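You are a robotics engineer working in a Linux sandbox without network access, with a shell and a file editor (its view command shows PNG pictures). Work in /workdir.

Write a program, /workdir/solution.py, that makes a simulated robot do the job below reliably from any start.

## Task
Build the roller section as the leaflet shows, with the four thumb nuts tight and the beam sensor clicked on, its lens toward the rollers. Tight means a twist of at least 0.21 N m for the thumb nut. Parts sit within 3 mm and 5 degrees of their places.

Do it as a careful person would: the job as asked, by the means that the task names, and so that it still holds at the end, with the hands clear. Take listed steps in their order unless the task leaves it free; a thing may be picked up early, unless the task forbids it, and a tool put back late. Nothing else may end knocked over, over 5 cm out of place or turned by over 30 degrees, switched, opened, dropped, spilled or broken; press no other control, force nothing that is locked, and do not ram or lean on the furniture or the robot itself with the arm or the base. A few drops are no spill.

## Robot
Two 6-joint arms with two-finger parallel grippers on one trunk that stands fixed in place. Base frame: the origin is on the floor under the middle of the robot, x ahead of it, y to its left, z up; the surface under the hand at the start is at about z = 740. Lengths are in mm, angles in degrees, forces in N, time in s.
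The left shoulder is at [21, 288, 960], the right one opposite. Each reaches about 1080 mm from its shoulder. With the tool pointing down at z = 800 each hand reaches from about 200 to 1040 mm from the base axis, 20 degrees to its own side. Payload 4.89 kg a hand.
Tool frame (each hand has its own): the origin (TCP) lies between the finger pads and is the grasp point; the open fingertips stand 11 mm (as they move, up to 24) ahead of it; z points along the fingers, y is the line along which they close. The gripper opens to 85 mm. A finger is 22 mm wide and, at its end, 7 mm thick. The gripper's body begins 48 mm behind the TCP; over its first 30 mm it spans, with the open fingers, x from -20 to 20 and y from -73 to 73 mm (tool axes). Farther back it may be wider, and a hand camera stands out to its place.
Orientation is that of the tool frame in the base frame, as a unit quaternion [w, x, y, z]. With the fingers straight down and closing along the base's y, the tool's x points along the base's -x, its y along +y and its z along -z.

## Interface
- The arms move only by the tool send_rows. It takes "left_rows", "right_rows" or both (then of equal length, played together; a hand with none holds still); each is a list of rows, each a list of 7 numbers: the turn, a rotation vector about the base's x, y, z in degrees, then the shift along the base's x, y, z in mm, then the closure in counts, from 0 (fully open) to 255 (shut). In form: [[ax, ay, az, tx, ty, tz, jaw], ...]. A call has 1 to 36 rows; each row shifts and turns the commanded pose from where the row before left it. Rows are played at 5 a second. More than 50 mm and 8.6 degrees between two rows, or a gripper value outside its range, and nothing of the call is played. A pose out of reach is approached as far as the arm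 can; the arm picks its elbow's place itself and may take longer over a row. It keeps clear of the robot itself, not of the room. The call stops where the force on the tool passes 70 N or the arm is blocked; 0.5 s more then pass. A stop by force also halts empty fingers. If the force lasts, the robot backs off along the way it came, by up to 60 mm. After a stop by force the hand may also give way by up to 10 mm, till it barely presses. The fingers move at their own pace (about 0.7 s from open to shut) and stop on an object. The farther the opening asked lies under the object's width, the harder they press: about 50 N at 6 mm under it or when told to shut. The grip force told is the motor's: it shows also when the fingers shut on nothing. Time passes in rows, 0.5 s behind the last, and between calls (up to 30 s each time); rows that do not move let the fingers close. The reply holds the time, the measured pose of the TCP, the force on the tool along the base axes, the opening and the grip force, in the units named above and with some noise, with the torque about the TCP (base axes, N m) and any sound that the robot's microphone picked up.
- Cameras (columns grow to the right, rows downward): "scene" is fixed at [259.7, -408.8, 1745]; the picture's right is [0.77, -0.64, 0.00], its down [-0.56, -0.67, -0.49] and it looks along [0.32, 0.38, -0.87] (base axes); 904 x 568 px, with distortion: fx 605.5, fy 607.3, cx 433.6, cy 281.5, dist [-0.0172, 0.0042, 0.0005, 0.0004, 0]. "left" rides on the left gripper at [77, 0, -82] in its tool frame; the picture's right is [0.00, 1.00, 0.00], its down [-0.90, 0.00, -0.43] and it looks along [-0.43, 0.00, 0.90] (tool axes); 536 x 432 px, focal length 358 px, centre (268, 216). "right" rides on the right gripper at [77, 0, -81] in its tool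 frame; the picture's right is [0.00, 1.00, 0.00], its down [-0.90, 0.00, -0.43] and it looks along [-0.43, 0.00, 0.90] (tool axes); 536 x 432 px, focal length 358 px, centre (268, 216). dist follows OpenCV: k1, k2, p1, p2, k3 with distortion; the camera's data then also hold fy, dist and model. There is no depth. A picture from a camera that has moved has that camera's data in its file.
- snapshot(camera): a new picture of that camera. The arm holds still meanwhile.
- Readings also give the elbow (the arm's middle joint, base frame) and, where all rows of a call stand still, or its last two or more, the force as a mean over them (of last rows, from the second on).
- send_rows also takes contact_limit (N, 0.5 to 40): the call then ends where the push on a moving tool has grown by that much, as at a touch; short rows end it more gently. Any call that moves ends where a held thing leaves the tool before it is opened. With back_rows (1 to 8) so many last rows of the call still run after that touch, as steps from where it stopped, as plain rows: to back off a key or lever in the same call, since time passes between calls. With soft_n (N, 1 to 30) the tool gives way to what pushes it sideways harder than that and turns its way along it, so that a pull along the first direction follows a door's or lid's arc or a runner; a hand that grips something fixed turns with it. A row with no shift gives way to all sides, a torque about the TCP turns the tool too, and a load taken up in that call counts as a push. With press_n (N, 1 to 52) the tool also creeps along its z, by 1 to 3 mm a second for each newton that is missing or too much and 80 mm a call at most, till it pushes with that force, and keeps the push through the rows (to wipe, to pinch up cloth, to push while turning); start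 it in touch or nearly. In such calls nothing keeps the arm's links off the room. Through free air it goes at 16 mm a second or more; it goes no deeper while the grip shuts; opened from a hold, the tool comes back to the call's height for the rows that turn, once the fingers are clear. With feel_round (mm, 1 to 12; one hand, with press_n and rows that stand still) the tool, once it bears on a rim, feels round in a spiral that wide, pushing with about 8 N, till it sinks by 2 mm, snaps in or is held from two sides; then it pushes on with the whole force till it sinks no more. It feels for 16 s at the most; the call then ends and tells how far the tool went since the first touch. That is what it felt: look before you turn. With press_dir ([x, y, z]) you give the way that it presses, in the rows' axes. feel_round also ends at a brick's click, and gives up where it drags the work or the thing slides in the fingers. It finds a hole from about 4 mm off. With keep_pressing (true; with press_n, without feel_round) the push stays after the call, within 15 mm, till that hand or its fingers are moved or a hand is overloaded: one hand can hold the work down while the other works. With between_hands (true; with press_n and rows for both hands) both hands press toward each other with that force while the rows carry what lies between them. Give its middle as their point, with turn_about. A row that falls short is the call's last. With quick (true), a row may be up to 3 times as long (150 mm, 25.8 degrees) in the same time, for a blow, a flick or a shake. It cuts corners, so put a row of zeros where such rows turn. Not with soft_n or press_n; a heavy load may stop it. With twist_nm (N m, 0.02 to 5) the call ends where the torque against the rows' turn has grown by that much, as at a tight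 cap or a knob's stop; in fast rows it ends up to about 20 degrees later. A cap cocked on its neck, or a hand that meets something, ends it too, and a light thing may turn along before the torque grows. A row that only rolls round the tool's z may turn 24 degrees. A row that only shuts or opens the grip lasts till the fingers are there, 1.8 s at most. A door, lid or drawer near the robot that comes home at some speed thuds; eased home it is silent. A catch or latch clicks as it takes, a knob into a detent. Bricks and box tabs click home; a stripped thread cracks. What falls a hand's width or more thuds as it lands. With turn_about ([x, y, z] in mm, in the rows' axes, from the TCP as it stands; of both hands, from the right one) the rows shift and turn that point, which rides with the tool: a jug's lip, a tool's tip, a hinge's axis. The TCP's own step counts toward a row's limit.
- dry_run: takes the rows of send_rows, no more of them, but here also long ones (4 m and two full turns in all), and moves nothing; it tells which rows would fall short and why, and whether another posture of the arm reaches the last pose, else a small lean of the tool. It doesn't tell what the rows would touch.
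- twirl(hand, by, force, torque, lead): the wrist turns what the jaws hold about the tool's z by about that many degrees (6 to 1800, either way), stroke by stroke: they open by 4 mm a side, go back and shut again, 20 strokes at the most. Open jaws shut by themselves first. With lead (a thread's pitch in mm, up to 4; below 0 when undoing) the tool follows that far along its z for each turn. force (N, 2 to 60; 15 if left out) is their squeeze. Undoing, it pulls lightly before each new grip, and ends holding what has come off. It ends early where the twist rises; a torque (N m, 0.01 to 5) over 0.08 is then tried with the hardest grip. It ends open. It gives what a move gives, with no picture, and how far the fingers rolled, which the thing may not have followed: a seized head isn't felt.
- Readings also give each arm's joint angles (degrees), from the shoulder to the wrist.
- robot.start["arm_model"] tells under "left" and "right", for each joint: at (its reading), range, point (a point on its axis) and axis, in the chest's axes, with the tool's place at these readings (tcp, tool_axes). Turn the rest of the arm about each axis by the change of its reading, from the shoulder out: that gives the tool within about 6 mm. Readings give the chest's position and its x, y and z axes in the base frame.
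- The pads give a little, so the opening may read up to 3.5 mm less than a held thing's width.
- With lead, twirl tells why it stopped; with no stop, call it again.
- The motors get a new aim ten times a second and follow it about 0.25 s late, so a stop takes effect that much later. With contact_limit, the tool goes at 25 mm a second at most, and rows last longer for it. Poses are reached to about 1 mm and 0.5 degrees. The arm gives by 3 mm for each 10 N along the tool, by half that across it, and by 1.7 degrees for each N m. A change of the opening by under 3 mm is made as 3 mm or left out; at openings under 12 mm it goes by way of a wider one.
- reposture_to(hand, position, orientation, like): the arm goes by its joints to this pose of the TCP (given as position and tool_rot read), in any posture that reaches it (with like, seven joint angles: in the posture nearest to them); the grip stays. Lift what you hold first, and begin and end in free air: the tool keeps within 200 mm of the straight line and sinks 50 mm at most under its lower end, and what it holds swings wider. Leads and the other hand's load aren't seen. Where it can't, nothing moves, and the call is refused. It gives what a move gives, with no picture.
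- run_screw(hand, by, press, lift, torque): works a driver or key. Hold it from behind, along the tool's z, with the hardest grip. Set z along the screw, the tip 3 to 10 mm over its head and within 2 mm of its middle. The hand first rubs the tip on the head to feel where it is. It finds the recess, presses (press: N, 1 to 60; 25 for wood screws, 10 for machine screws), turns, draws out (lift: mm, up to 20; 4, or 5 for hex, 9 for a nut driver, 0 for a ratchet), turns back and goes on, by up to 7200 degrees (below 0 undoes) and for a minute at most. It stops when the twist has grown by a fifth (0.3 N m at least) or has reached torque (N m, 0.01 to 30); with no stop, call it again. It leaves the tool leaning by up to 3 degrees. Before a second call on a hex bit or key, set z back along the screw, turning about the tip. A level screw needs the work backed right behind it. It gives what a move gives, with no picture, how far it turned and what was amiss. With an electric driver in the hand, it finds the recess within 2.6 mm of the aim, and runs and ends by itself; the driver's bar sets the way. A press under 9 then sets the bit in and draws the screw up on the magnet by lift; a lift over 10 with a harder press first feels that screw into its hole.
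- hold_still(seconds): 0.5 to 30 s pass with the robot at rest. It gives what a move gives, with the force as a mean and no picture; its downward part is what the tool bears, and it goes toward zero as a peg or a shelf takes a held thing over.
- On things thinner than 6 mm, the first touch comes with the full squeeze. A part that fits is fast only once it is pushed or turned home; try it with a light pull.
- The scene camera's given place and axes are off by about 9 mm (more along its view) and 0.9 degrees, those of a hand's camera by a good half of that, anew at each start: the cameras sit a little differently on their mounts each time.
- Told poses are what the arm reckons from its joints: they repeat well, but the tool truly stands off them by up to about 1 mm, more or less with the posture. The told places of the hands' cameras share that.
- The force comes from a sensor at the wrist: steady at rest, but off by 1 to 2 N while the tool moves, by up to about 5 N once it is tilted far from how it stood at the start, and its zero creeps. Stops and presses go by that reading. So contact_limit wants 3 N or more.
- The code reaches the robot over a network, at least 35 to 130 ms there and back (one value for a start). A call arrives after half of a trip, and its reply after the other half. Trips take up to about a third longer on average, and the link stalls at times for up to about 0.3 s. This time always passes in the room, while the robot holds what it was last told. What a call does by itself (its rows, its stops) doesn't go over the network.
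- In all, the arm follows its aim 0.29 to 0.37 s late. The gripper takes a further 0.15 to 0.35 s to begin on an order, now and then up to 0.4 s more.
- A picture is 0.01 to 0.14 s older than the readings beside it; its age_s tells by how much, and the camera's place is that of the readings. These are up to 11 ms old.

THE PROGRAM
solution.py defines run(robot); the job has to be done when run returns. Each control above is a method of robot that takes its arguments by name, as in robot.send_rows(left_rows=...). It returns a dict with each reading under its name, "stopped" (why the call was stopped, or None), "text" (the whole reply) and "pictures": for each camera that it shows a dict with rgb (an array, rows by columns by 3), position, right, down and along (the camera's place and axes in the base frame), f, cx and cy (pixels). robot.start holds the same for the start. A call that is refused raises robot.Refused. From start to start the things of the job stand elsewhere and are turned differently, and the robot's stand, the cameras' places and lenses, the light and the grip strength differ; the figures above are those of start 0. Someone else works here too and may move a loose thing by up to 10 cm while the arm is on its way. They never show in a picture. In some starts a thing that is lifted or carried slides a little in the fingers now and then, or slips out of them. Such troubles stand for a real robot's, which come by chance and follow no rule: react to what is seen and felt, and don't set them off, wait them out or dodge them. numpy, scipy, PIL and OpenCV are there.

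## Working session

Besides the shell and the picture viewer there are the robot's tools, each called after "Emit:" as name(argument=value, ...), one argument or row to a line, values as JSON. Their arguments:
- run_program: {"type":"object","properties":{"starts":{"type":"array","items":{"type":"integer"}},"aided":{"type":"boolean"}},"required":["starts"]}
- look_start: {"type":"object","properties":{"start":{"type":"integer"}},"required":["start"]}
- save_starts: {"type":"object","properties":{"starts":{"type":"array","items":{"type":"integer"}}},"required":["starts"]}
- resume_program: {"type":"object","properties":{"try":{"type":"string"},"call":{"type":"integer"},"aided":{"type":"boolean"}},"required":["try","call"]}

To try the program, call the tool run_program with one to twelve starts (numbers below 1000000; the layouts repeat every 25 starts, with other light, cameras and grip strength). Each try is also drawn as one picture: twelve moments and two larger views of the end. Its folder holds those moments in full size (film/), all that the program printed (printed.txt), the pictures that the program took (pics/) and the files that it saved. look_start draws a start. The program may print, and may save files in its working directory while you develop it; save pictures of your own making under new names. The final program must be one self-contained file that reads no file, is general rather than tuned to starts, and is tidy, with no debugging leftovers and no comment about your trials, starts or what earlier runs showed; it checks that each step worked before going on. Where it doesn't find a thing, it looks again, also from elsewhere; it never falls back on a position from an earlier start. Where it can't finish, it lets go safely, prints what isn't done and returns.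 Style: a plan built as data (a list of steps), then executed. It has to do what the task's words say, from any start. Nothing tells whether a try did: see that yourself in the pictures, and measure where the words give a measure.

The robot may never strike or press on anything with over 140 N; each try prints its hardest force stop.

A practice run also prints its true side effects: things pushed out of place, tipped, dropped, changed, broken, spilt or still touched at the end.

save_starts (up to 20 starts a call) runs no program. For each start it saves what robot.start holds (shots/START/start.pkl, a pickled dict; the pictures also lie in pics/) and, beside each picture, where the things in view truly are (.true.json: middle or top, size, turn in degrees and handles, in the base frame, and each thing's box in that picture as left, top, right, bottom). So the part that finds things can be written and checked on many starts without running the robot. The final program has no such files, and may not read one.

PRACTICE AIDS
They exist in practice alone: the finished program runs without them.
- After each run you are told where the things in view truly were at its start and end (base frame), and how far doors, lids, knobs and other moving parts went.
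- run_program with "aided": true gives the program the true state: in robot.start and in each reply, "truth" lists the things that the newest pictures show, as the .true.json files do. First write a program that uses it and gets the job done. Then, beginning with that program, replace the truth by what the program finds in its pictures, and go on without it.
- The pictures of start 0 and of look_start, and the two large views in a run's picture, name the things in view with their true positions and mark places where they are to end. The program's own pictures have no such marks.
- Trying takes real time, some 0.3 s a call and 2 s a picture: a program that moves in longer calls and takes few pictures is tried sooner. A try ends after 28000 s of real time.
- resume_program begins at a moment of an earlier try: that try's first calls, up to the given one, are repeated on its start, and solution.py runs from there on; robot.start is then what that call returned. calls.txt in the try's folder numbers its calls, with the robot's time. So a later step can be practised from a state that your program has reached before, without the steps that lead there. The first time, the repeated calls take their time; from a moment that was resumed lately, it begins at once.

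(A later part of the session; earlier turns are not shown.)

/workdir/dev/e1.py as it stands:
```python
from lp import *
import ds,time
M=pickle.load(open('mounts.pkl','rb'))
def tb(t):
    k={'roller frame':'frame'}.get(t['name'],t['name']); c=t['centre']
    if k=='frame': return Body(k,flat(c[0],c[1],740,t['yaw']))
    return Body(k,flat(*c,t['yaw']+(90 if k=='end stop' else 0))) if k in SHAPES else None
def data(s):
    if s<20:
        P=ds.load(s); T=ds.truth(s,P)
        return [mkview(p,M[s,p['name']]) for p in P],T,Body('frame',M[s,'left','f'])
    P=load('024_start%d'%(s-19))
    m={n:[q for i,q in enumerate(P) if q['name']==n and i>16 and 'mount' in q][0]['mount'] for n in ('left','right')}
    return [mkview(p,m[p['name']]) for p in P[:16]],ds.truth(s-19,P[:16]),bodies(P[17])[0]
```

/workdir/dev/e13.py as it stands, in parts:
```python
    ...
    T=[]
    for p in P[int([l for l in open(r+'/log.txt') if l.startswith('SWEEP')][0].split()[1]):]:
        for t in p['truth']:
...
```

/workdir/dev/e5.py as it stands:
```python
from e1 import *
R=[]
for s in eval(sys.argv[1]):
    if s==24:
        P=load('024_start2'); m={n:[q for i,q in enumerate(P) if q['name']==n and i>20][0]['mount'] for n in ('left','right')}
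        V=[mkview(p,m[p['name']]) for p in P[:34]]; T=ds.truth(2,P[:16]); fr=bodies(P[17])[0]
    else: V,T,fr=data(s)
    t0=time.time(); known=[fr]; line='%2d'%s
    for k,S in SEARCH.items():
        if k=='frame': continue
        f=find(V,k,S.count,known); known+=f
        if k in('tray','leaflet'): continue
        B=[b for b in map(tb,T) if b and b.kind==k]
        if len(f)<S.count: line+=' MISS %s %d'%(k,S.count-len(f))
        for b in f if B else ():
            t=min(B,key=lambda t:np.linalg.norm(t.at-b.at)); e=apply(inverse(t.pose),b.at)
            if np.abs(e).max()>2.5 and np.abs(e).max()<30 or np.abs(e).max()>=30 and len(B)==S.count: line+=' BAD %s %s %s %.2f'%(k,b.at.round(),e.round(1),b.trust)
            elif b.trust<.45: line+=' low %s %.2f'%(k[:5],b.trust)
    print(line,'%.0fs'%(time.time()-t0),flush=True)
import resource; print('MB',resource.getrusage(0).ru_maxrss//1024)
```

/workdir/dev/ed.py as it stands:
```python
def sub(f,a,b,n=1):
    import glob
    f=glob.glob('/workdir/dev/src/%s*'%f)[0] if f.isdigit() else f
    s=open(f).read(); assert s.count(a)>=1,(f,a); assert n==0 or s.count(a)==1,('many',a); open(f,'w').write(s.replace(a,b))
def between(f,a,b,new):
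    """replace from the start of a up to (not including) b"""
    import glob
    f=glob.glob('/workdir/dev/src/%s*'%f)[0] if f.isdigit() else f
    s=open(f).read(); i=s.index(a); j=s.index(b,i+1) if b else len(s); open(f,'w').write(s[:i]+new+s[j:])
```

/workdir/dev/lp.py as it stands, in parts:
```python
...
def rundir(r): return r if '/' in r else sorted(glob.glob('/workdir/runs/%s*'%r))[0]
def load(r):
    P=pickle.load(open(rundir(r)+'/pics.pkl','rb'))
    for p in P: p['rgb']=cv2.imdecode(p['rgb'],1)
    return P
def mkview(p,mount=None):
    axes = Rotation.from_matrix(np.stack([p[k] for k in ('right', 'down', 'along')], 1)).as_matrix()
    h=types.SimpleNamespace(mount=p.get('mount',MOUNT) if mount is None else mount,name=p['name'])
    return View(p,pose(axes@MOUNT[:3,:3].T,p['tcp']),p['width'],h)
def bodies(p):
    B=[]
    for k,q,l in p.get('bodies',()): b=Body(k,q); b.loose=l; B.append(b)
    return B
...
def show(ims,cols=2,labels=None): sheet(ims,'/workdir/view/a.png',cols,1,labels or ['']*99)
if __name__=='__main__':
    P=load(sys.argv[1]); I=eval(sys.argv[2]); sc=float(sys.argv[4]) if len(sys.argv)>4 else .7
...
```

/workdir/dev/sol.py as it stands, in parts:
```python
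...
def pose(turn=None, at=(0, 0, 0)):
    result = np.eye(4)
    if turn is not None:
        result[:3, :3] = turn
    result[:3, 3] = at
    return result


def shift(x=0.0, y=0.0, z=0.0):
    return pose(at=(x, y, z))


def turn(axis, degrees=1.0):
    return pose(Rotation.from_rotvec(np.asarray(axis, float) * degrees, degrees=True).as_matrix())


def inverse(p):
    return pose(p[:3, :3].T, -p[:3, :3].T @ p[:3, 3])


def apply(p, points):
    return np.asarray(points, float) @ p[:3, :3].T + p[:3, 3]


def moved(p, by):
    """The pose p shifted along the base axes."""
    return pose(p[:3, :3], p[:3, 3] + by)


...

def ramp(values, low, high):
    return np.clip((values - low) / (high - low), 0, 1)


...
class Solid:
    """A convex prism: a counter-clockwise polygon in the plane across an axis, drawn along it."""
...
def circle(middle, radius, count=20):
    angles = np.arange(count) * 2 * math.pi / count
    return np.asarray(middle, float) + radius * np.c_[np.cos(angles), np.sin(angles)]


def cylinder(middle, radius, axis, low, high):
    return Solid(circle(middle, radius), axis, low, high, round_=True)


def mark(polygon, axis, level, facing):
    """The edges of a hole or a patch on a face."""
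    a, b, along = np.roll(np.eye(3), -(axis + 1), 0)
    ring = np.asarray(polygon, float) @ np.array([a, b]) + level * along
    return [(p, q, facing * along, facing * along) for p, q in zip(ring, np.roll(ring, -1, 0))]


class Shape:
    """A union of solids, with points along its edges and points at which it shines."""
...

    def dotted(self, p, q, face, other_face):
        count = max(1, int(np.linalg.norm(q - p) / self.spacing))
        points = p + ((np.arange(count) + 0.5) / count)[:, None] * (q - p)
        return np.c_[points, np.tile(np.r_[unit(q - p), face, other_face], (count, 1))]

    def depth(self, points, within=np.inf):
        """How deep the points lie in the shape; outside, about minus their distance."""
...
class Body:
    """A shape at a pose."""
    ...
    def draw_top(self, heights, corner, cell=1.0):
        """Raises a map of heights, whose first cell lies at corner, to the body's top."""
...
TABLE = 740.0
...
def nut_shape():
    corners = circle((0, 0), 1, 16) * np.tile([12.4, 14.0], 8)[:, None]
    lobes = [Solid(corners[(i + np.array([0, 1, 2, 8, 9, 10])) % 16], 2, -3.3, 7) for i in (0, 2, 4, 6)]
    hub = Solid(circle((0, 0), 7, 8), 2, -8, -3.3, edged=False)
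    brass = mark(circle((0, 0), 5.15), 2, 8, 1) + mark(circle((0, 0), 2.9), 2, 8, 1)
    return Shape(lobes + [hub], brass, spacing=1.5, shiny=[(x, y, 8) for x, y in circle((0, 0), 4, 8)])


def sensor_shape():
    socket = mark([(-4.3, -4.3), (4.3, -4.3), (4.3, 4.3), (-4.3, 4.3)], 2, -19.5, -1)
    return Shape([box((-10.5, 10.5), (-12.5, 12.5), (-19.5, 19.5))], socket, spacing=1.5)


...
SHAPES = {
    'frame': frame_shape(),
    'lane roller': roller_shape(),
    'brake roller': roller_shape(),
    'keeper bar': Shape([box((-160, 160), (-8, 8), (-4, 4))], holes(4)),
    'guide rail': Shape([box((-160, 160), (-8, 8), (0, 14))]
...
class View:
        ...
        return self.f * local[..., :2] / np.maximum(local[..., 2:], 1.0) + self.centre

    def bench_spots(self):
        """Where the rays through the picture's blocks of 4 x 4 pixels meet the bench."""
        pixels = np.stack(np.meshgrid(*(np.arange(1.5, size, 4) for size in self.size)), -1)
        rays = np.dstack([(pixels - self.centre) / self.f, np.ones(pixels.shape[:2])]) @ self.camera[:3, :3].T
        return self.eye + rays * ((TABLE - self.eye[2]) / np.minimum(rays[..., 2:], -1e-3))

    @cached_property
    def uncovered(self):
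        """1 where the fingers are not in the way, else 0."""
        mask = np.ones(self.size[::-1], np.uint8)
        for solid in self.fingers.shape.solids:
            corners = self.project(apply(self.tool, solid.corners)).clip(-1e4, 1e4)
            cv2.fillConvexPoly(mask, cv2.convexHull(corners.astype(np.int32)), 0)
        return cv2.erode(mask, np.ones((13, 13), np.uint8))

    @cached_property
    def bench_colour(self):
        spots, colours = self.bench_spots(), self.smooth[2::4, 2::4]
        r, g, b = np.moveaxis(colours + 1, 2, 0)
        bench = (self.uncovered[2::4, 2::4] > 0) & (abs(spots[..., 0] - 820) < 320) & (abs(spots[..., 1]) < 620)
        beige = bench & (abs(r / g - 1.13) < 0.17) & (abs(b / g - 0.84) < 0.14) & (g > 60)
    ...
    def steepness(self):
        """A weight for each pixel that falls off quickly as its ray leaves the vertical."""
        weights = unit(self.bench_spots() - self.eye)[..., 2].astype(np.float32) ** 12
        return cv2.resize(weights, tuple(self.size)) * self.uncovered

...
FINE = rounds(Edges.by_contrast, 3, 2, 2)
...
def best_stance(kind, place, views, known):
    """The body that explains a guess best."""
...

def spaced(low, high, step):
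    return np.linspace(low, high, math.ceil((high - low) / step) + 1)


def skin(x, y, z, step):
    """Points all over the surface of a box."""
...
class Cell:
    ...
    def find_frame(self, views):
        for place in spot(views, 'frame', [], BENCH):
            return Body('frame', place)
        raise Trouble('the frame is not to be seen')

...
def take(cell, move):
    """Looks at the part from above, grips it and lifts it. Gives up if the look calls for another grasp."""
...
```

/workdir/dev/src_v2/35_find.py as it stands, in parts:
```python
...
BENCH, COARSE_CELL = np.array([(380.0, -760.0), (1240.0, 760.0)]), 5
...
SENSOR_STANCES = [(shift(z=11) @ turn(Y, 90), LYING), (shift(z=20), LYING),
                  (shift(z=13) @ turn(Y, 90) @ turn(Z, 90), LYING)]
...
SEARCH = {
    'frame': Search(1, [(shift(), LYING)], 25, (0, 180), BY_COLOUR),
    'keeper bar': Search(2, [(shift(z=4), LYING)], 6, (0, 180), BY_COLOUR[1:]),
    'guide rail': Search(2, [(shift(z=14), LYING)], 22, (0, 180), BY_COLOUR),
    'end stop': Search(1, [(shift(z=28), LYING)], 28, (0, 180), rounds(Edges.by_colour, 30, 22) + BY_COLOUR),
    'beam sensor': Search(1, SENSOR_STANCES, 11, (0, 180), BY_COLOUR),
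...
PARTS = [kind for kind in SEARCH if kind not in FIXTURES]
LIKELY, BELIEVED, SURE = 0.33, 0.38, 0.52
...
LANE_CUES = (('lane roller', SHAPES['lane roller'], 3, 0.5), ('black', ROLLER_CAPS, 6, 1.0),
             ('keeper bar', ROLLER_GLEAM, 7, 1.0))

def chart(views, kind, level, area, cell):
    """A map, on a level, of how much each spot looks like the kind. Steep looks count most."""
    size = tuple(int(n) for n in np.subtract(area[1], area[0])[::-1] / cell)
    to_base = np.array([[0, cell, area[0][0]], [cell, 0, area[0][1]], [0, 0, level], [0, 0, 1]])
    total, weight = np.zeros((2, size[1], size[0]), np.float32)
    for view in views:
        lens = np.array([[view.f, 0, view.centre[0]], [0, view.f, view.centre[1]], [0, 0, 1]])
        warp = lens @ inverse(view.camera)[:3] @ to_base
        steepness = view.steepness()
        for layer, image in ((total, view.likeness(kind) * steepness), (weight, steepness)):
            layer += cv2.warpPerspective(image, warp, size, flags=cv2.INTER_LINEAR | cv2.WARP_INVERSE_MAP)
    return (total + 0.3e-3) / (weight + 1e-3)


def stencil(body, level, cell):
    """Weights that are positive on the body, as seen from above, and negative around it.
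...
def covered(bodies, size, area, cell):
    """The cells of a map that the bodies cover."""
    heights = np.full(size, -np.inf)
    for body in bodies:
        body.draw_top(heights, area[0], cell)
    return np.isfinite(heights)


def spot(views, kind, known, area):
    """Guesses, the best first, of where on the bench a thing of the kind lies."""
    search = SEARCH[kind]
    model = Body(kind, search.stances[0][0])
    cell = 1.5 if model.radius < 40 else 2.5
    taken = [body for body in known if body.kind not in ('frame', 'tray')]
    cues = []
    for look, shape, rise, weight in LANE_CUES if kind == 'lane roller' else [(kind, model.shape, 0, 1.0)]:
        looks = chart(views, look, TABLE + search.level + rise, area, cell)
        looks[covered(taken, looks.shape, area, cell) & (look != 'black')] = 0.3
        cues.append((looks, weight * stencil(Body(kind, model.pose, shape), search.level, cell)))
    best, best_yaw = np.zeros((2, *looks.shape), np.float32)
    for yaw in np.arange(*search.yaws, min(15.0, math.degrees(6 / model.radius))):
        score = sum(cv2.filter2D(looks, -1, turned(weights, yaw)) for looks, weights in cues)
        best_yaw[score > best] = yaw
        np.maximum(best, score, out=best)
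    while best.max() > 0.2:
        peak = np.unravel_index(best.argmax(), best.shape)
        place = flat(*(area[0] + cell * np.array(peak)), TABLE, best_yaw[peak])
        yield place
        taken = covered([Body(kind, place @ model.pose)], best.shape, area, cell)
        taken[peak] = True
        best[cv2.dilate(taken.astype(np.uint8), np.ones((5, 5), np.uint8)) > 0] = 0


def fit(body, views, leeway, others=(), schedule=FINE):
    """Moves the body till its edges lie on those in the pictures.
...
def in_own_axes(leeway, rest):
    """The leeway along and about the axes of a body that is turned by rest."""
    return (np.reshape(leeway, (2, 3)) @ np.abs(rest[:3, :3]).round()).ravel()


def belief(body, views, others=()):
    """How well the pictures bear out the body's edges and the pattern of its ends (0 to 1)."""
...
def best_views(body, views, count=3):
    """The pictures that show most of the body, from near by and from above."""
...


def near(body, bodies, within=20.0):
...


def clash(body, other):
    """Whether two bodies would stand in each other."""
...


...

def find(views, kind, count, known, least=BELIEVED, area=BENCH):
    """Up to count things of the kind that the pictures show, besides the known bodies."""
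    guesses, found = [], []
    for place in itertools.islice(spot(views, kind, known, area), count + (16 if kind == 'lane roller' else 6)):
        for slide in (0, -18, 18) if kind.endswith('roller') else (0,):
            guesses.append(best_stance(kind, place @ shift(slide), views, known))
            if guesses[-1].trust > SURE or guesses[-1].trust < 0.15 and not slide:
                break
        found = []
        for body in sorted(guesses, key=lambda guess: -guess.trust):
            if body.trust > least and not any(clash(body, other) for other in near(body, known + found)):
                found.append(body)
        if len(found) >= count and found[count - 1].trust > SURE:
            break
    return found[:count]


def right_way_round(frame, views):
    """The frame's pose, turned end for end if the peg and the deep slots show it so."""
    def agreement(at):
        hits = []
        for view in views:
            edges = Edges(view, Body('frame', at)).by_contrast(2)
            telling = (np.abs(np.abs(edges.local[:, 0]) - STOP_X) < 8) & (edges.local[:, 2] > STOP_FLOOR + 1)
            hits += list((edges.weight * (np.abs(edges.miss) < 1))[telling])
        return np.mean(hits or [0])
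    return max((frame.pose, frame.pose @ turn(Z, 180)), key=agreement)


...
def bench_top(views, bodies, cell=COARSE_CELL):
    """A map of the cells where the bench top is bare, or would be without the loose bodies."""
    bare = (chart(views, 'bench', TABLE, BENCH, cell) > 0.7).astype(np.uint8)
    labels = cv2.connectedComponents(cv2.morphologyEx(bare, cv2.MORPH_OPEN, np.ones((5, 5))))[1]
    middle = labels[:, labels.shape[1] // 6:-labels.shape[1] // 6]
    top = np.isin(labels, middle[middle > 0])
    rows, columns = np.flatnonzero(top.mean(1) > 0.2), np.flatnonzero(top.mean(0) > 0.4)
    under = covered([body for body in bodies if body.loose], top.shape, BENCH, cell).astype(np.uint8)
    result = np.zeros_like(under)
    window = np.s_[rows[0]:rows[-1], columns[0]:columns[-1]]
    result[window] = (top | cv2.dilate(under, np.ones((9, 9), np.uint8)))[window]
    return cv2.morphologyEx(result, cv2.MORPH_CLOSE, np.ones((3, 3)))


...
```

View /workdir/view/a.png

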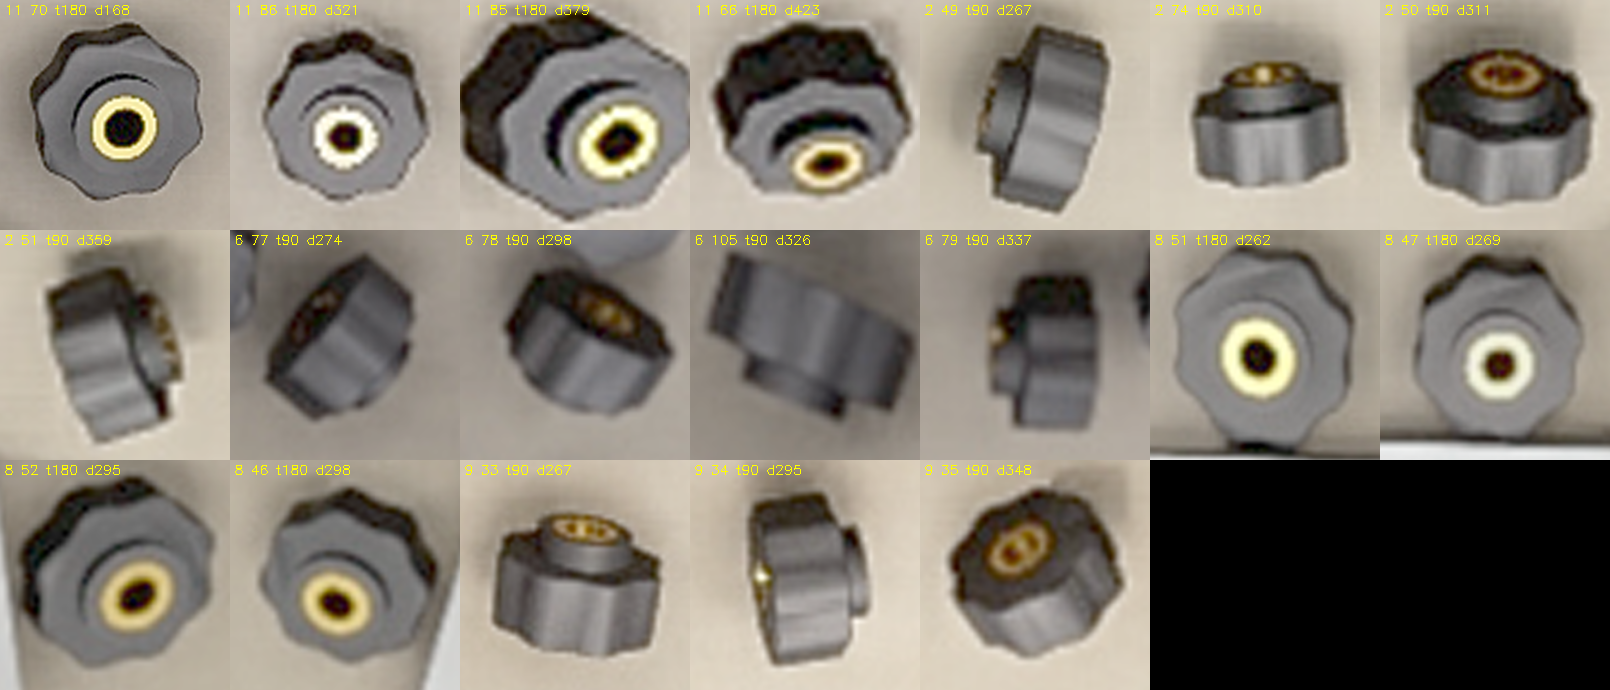

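```bash
cd /workdir/dev; python3 - <<'E'
from ed import *
between('25','    hub = Solid(circle','def sensor_shape','''    brass = [edge for radius in (5.15, 2.9) for side in (-1, 1) for edge in mark(circle((0, 0), radius), 2, 8 * side, side)]
    return Shape(lobes + [cylinder((0, 0), 7.4, 2, -7.3, -3.3)], brass, spacing=1.5,
                 shiny=[(x, y, 8) for x, y in circle((0, 0), 4, 8)])


''')
sub('20','''    def dotted(self''','''    @cached_property
    def filling(self):
        """Points throughout the shape, out to its faces."""
        points = np.array(list(itertools.product(*(spaced(*span, 4) for span in zip(self.low, self.high)))))
        return points[self.depth(points) > -0.3]

    def dotted(self''')
sub('50','''def spaced(low, high, step):
    return np.linspace(low, high, math.ceil((high - low) / step) + 1)


''','')
sub('10','''def ramp(''','''def spaced(low, high, step):
    return np.linspace(low, high, math.ceil((high - low) / step) + 1)


def ramp(''')
between('35','def spot(','    best, best_yaw','''def spot(views, kind, known, rest=None, raised=0.0):
    """Guesses, the best first, of where a thing of the kind lies: as usual, or else turned by rest and raised."""
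    search = SEARCH[kind]
    model = Body(kind, search.stances[0][0] if rest is None else rest)
    cell = 1.5 if model.radius < 40 else 2.5
    taken = [body for body in known if body.kind not in ('frame', 'tray')]
    cues = []
    for look, shape, rise, weight in LANE_CUES if kind == 'lane roller' else [(kind, model.shape, 0, 1.0)]:
        looks = chart(views, look, TABLE + search.level + rise + raised, cell)
        looks[covered(taken, looks.shape, BENCH, cell) & (look != 'black')] = 0.3
        cues.append((looks, weight * stencil(Body(kind, model.pose, shape), search.level, cell)))
''')
sub('35','area[0] + cell * np.array(peak)','BENCH[0] + cell * np.array(peak)')
sub('35','best.shape, area, cell)','best.shape, BENCH, cell)')
sub('35','def chart(views, kind, level, area, cell):','def chart(views, kind, level, cell):')
sub('35','np.subtract(area[1], area[0])[::-1]','(BENCH[1] - BENCH[0])[::-1]')
sub('35','[[0, cell, area[0][0]], [cell, 0, area[0][1]],','[[0, cell, BENCH[0, 0]], [cell, 0, BENCH[0, 1]],')
sub('35',"least=BELIEVED, area=BENCH","least=BELIEVED")
sub('35',"spot(views, kind, known, area)","spot(views, kind, known)")
sub('35',"chart(views, 'bench', TABLE, BENCH, cell)","chart(views, 'bench', TABLE, cell)")
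sub('60',"spot(views, 'frame', [], BENCH)","spot(views, 'frame', [])")
sub('35','''def right_way_round''','''def rolled(*angles):
    return [turn(X, angle) for angle in angles]


# The ways up in which a part may land when it falls, in groups that look alike from above.
TUMBLES = {
    'lane roller': [rolled(0)],
    'brake roller': [rolled(0)],
    'keeper bar': [rolled(0, 90)],
    'guide rail': [rolled(0, 90, -90, 180)],
    'end stop': [rolled(0, 180, 20, -20), rolled(90, -90, 65, -65, 115, -115)],
    'thumb nut': [rolled(0, 180) + [turn(Z, yaw) @ roll for yaw in range(0, 360, 30) for roll in rolled(45, 90, 135)]],
    'beam sensor': [[pose(rest[:3, :3]) for rest, _ in SENSOR_STANCES]],
}
FALLEN = np.array([10, 10, 6, 8, 5, 15])


def settled(kind, place, rest, heights):
    """A part that is turned by rest, as it comes to lie at a place on a map of heights."""
    shape = SHAPES[kind]
    at = place @ rest @ shift(*-np.median(shape.filling, 0))
    points = apply(at, shape.filling)
    cells = (points[:, :2] - BENCH[0]).round().astype(int)
    rises = heights.take(np.ravel_multi_index(cells.T, heights.shape, 'clip')) - points[:, 2]
    slopes = np.linspace(-0.5, 0.5, 41) * shape.long
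    needs = (rises - np.outer(slopes, shape.filling[:, 0])).max(1)
    best = (needs + np.abs(slopes)).argmin()
    return Body(kind, moved(place @ turn(Y, -math.degrees(math.atan(slopes[best]))) @ inverse(place) @ at, needs[best] * Z))


def find_fallen(views, kind, known):
    """The best guess at a part of the kind that may lie any way up and on anything."""
    heights = np.full((BENCH[1] - BENCH[0]).astype(int), TABLE, np.float32)
    for body in known:
        body.draw_top(heights, BENCH[0])
    heights, guesses = cv2.erode(heights, np.ones((8, 8), np.uint8)), []
    for rests, raised in itertools.product(TUMBLES[kind], (0, 20, 45)):
        for place in itertools.islice(spot(views, kind, known, rests[0], raised), 8 if kind == 'lane roller' else 3):
            for rest in rests:
                body = settled(kind, place, rest, heights)
                if abs(body.at[2] - TABLE - SEARCH[kind].level - raised) < 25:
                    own, others = best_views(body, views), near(body, known)
                    leeway = FALLEN * (1, 1, 1, 1e-3 if kind.endswith('roller') else 1, 1, 1)
                    fit(body, own, in_own_axes(leeway, rest), others, SEARCH[kind].coarse + FINE)
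                    body.trust = belief(body, own, others)
                    guesses += [] if any(clash(body, other) for other in others) else [body]
    return max(guesses, key=lambda guess: guess.trust, default=None)


def right_way_round''')
E
grep -n "area" src/35_find.py e1.py e5.py| head; cat > f1.py <<'E'
from lp import *
import time
def data(r):
    P=load(r); n=int([l for l in open(rundir(r)+'/log.txt') if l.startswith('SWEEP')][0].split()[1])
    T=[]
    for p in P[n:]:
        for t in p['truth'] or ():
            if t['name'] in PARTS and not any(t['name']==u['name'] and np.linalg.norm(np.subtract(t['centre'],u['centre']))<4 for u in T): T.append(t)
    B=bodies(P[-1]); return [mkview(p) for p in P[n:]],[B[0]]+[b for b in B[1:] if not b.loose and b.kind in PARTS],T
def tilt(b): return math.degrees(math.acos(np.clip(b.pose[2,2],-1,1))) if not b.kind.endswith('roller') else math.degrees(math.asin(b.pose[2,0]))
def centre(b): return apply(b.pose,(b.shape.low+b.shape.high)/2)
def err(b,T):
    c=[t for t in T if t['name']==b.kind and np.linalg.norm(t['centre']-centre(b))<40]
    return min(('%.0fmm t%d'%(np.linalg.norm(t['centre']-centre(b)),t['tilt']) for t in c),key=lambda s:float(s.split('m')[0])) if c else '?'
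def ortho(V,level=TABLE+15,cell=1.0):
    size=tuple(int(n) for n in (BENCH[1]-BENCH[0])[::-1]/cell); tb=np.array([[0,cell,BENCH[0,0]],[cell,0,BENCH[0,1]],[0,0,level],[0,0,1]])
    tot=np.zeros((size[1],size[0],3),np.float32); w=np.zeros((size[1],size[0]),np.float32)
    for v in V:
        H=np.array([[v.f,0,v.centre[0]],[0,v.f,v.centre[1]],[0,0,1]])@inverse(v.camera)[:3]@tb
        s=cv2.warpPerspective(v.steepness()**4,H,size,flags=17); tot+=s[...,None]*cv2.warpPerspective(v.smooth/v.bench_colour*(200,180,150),H,size,flags=17); w+=s
    return (tot/(w[...,None]+1e-12)).clip(0,255).astype(np.uint8)[:,:,::-1].copy()
def overlay(V,B,marks=()):
    im=ortho(V)
    for b in B:
        if b.loose:
            for s in b.shape.solids: cv2.polylines(im,[cv2.convexHull(((apply(b.pose,s.corners)[:,:2]-BENCH[0])[:,::-1]).astype(np.int32))],True,(255,0,255) if b in marks else (0,200,0),1)
    return im[60:720,130:1400]
if __name__=='__main__':
    ims=[]
    for r in sys.argv[1].split(','):
        V,known,T=data('028_start'+r); t0=time.time(); miss=lambda k:SEARCH[k].count-sum(b.kind==k for b in known)
        for k in SEARCH:
            if miss(k): known+=find(V,k,miss(k),known)
        print('==',r,'%.0fs'%(time.time()-t0),'; '.join('%s %.2f %s'%(b.kind[:5],b.trust,err(b,T)) for b in known if b.loose and (b.trust<SURE or err(b,T)[0] not in '012' or not err(b,T).endswith('t0') and not b.kind.endswith('roller'))))
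        new=[]
        for k in PARTS:
            while miss(k):
                t0=time.time(); b=find_fallen(V,k,known)
                print('  ',k,b and (b.at.round(),'tilt %.0f'%tilt(b),'%.2f'%b.trust,err(b,T)),'%.0fs'%(time.time()-t0),flush=True)
                if not b or b.trust<.33: break
                known.append(b); new.append(b)
        cv2.imwrite('/workdir/view/o%s.png'%r,overlay(V,known,new))
E
export OMP_NUM_THREADS=1 OPENBLAS_NUM_THREADS=1; python3 f1.py 2,5,6 > /tmp/a.txt 2>&1 & python3 f1.py 8,9,11 > /tmp/b.txt 2>&1; wait; cat /tmp/a.txt /tmp/b.txt
```

```text
src/35_find.py:73:def covered(bodies, size, area, cell):
src/35_find.py:77:        body.draw_top(heights, area[0], cell)
== 2 22s keepe 0.44 13mm t0; beam  0.61 1mm t90; thumb 0.77 ?; thumb 0.77 ?; thumb 0.49 5mm t0; lane  0.48 1mm t74
   end stop (array([929.,   3., 761.]), 'tilt 65', '0.50', '1mm t65') 10s
   thumb nut (array([595., 508., 753.]), 'tilt 90', '0.67', '1mm t90') 13s
== 5 8s beam  0.85 ?; thumb 0.73 ?
   guide rail (array([ 762., -263.,  773.]), 'tilt 171', '0.75', '0mm t171') 4s
   thumb nut (array([ 773., -171.,  753.]), 'tilt 90', '0.75', '?') 10s
== 6 22s beam  0.80 ?; thumb 0.53 ?; lane  0.48 1mm t4
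   guide rail (array([586., -90., 748.]), 'tilt 90', '0.76', '1mm t90') 4s
   end stop (array([948.,  -4., 748.]), 'tilt 90', '0.67', '2mm t90') 8s
   thumb nut (array([ 889., -230.,  752.]), 'tilt 90', '0.41', '?') 13s
   thumb nut (array([838., 234., 754.]), 'tilt 89', '0.11', '?') 14s
   lane roller (array([ 694., -152.,  785.]), 'tilt 27', '0.57', '1mm t91') 8s
== 8 24s guide 0.56 6mm t3; thumb 0.78 ?; thumb 0.77 ?; thumb 0.60 1mm t180; lane  0.52 1mm t2
   guide rail (array([662.,  74., 748.]), 'tilt 91', '0.82', '1mm t90') 5s
   end stop (array([898., -40., 750.]), 'tilt 90', '0.60', '1mm t90') 11s
   beam sensor (array([774., 202., 764.]), 'tilt 90', '0.70', '?') 4s
   lane roller (array([748., 292., 773.]), 'tilt -13', '0.60', '1mm t67') 8s
== 9 20s keepe 0.90 ?; keepe 0.88 ?; guide 0.79 ?; guide 0.77 ?; end s 0.58 ?; beam  0.78 ?; thumb 0.79 ?; thumb 0.67 ?; thumb 0.61 ?; brake 0.56 ?; lane  0.60 ?; lane  0.60 ?; lane  0.59 ?; lane  0.59 ?; lane  0.58 ?; lane  0.53 ?; lane  0.40 ?
   thumb nut (array([554., 426., 752.]), 'tilt 91', '0.58', '?') 11s
== 11 9s beam  0.85 ?; thumb 0.63 0mm t180; thumb 0.55 ?
   keeper bar (array([885.,   7., 797.]), 'tilt 33', '0.42', '5mm t0') 4s
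   guide rail (array([595., 154., 748.]), 'tilt 90', '0.69', '1mm t90') 4s
   thumb nut (array([919.,  50., 779.]), 'tilt 134', '0.33', '?') 18s
```

```bash
cd /workdir/view; python3 -c "
import cv2,numpy as np
cv2.imwrite('a.png',np.vstack([cv2.imread('o%d.png'%i)[:600] for i in (6,9,11)]))"
```

```text
(no output)
```

View /workdir/view/a.png

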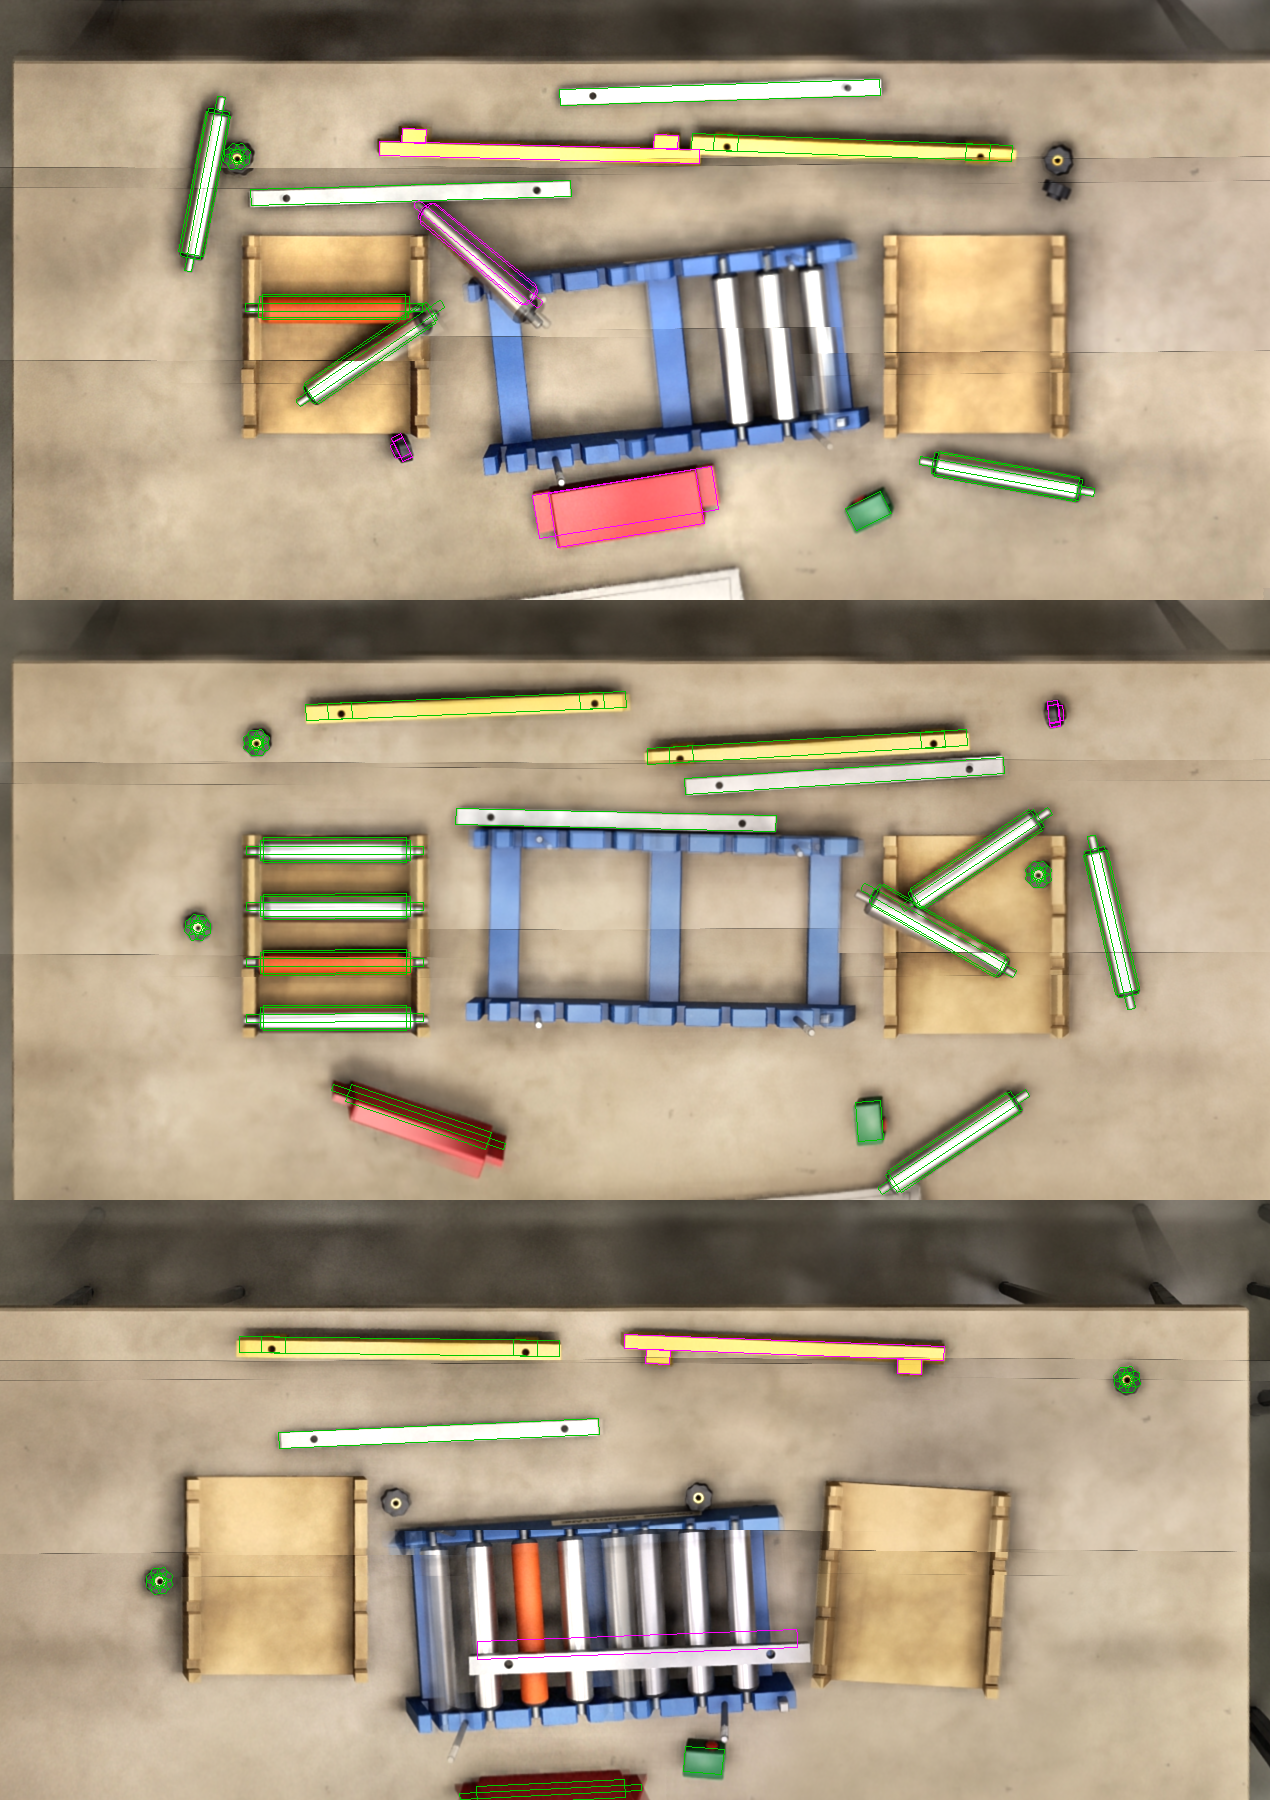

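```bash
cd /workdir/dev; cat > f2.py <<'E'
from f1 import *
ims=[]
for r in ('6','11'):
    V,known,T=data('028_start'+r)
    c=chart(V,'thumb nut',TABLE+13,1.5); im=cv2.cvtColor((c*255).clip(0,255).astype(np.uint8),cv2.COLOR_GRAY2BGR)
    for i,p in enumerate(itertools.islice(spot(V,'thumb nut',known),14)):
        q=((p[:2,3]-BENCH[0])/1.5)[::-1].astype(int); b=best_stance('thumb nut',p,V,known); cv2.putText(im,'%d:%.2f'%(i,b.trust),tuple(q+(10,-8)),0,.4,(0,255,255)); cv2.circle(im,tuple(q),9,(0,0,255))
    ims.append(cv2.resize(im[20:480,50:980],None,fx=1.4,fy=1.4))
cv2.imwrite('/workdir/view/a.png',np.vstack(ims))
E
python3 f2.py
```

```text
(no output)
```

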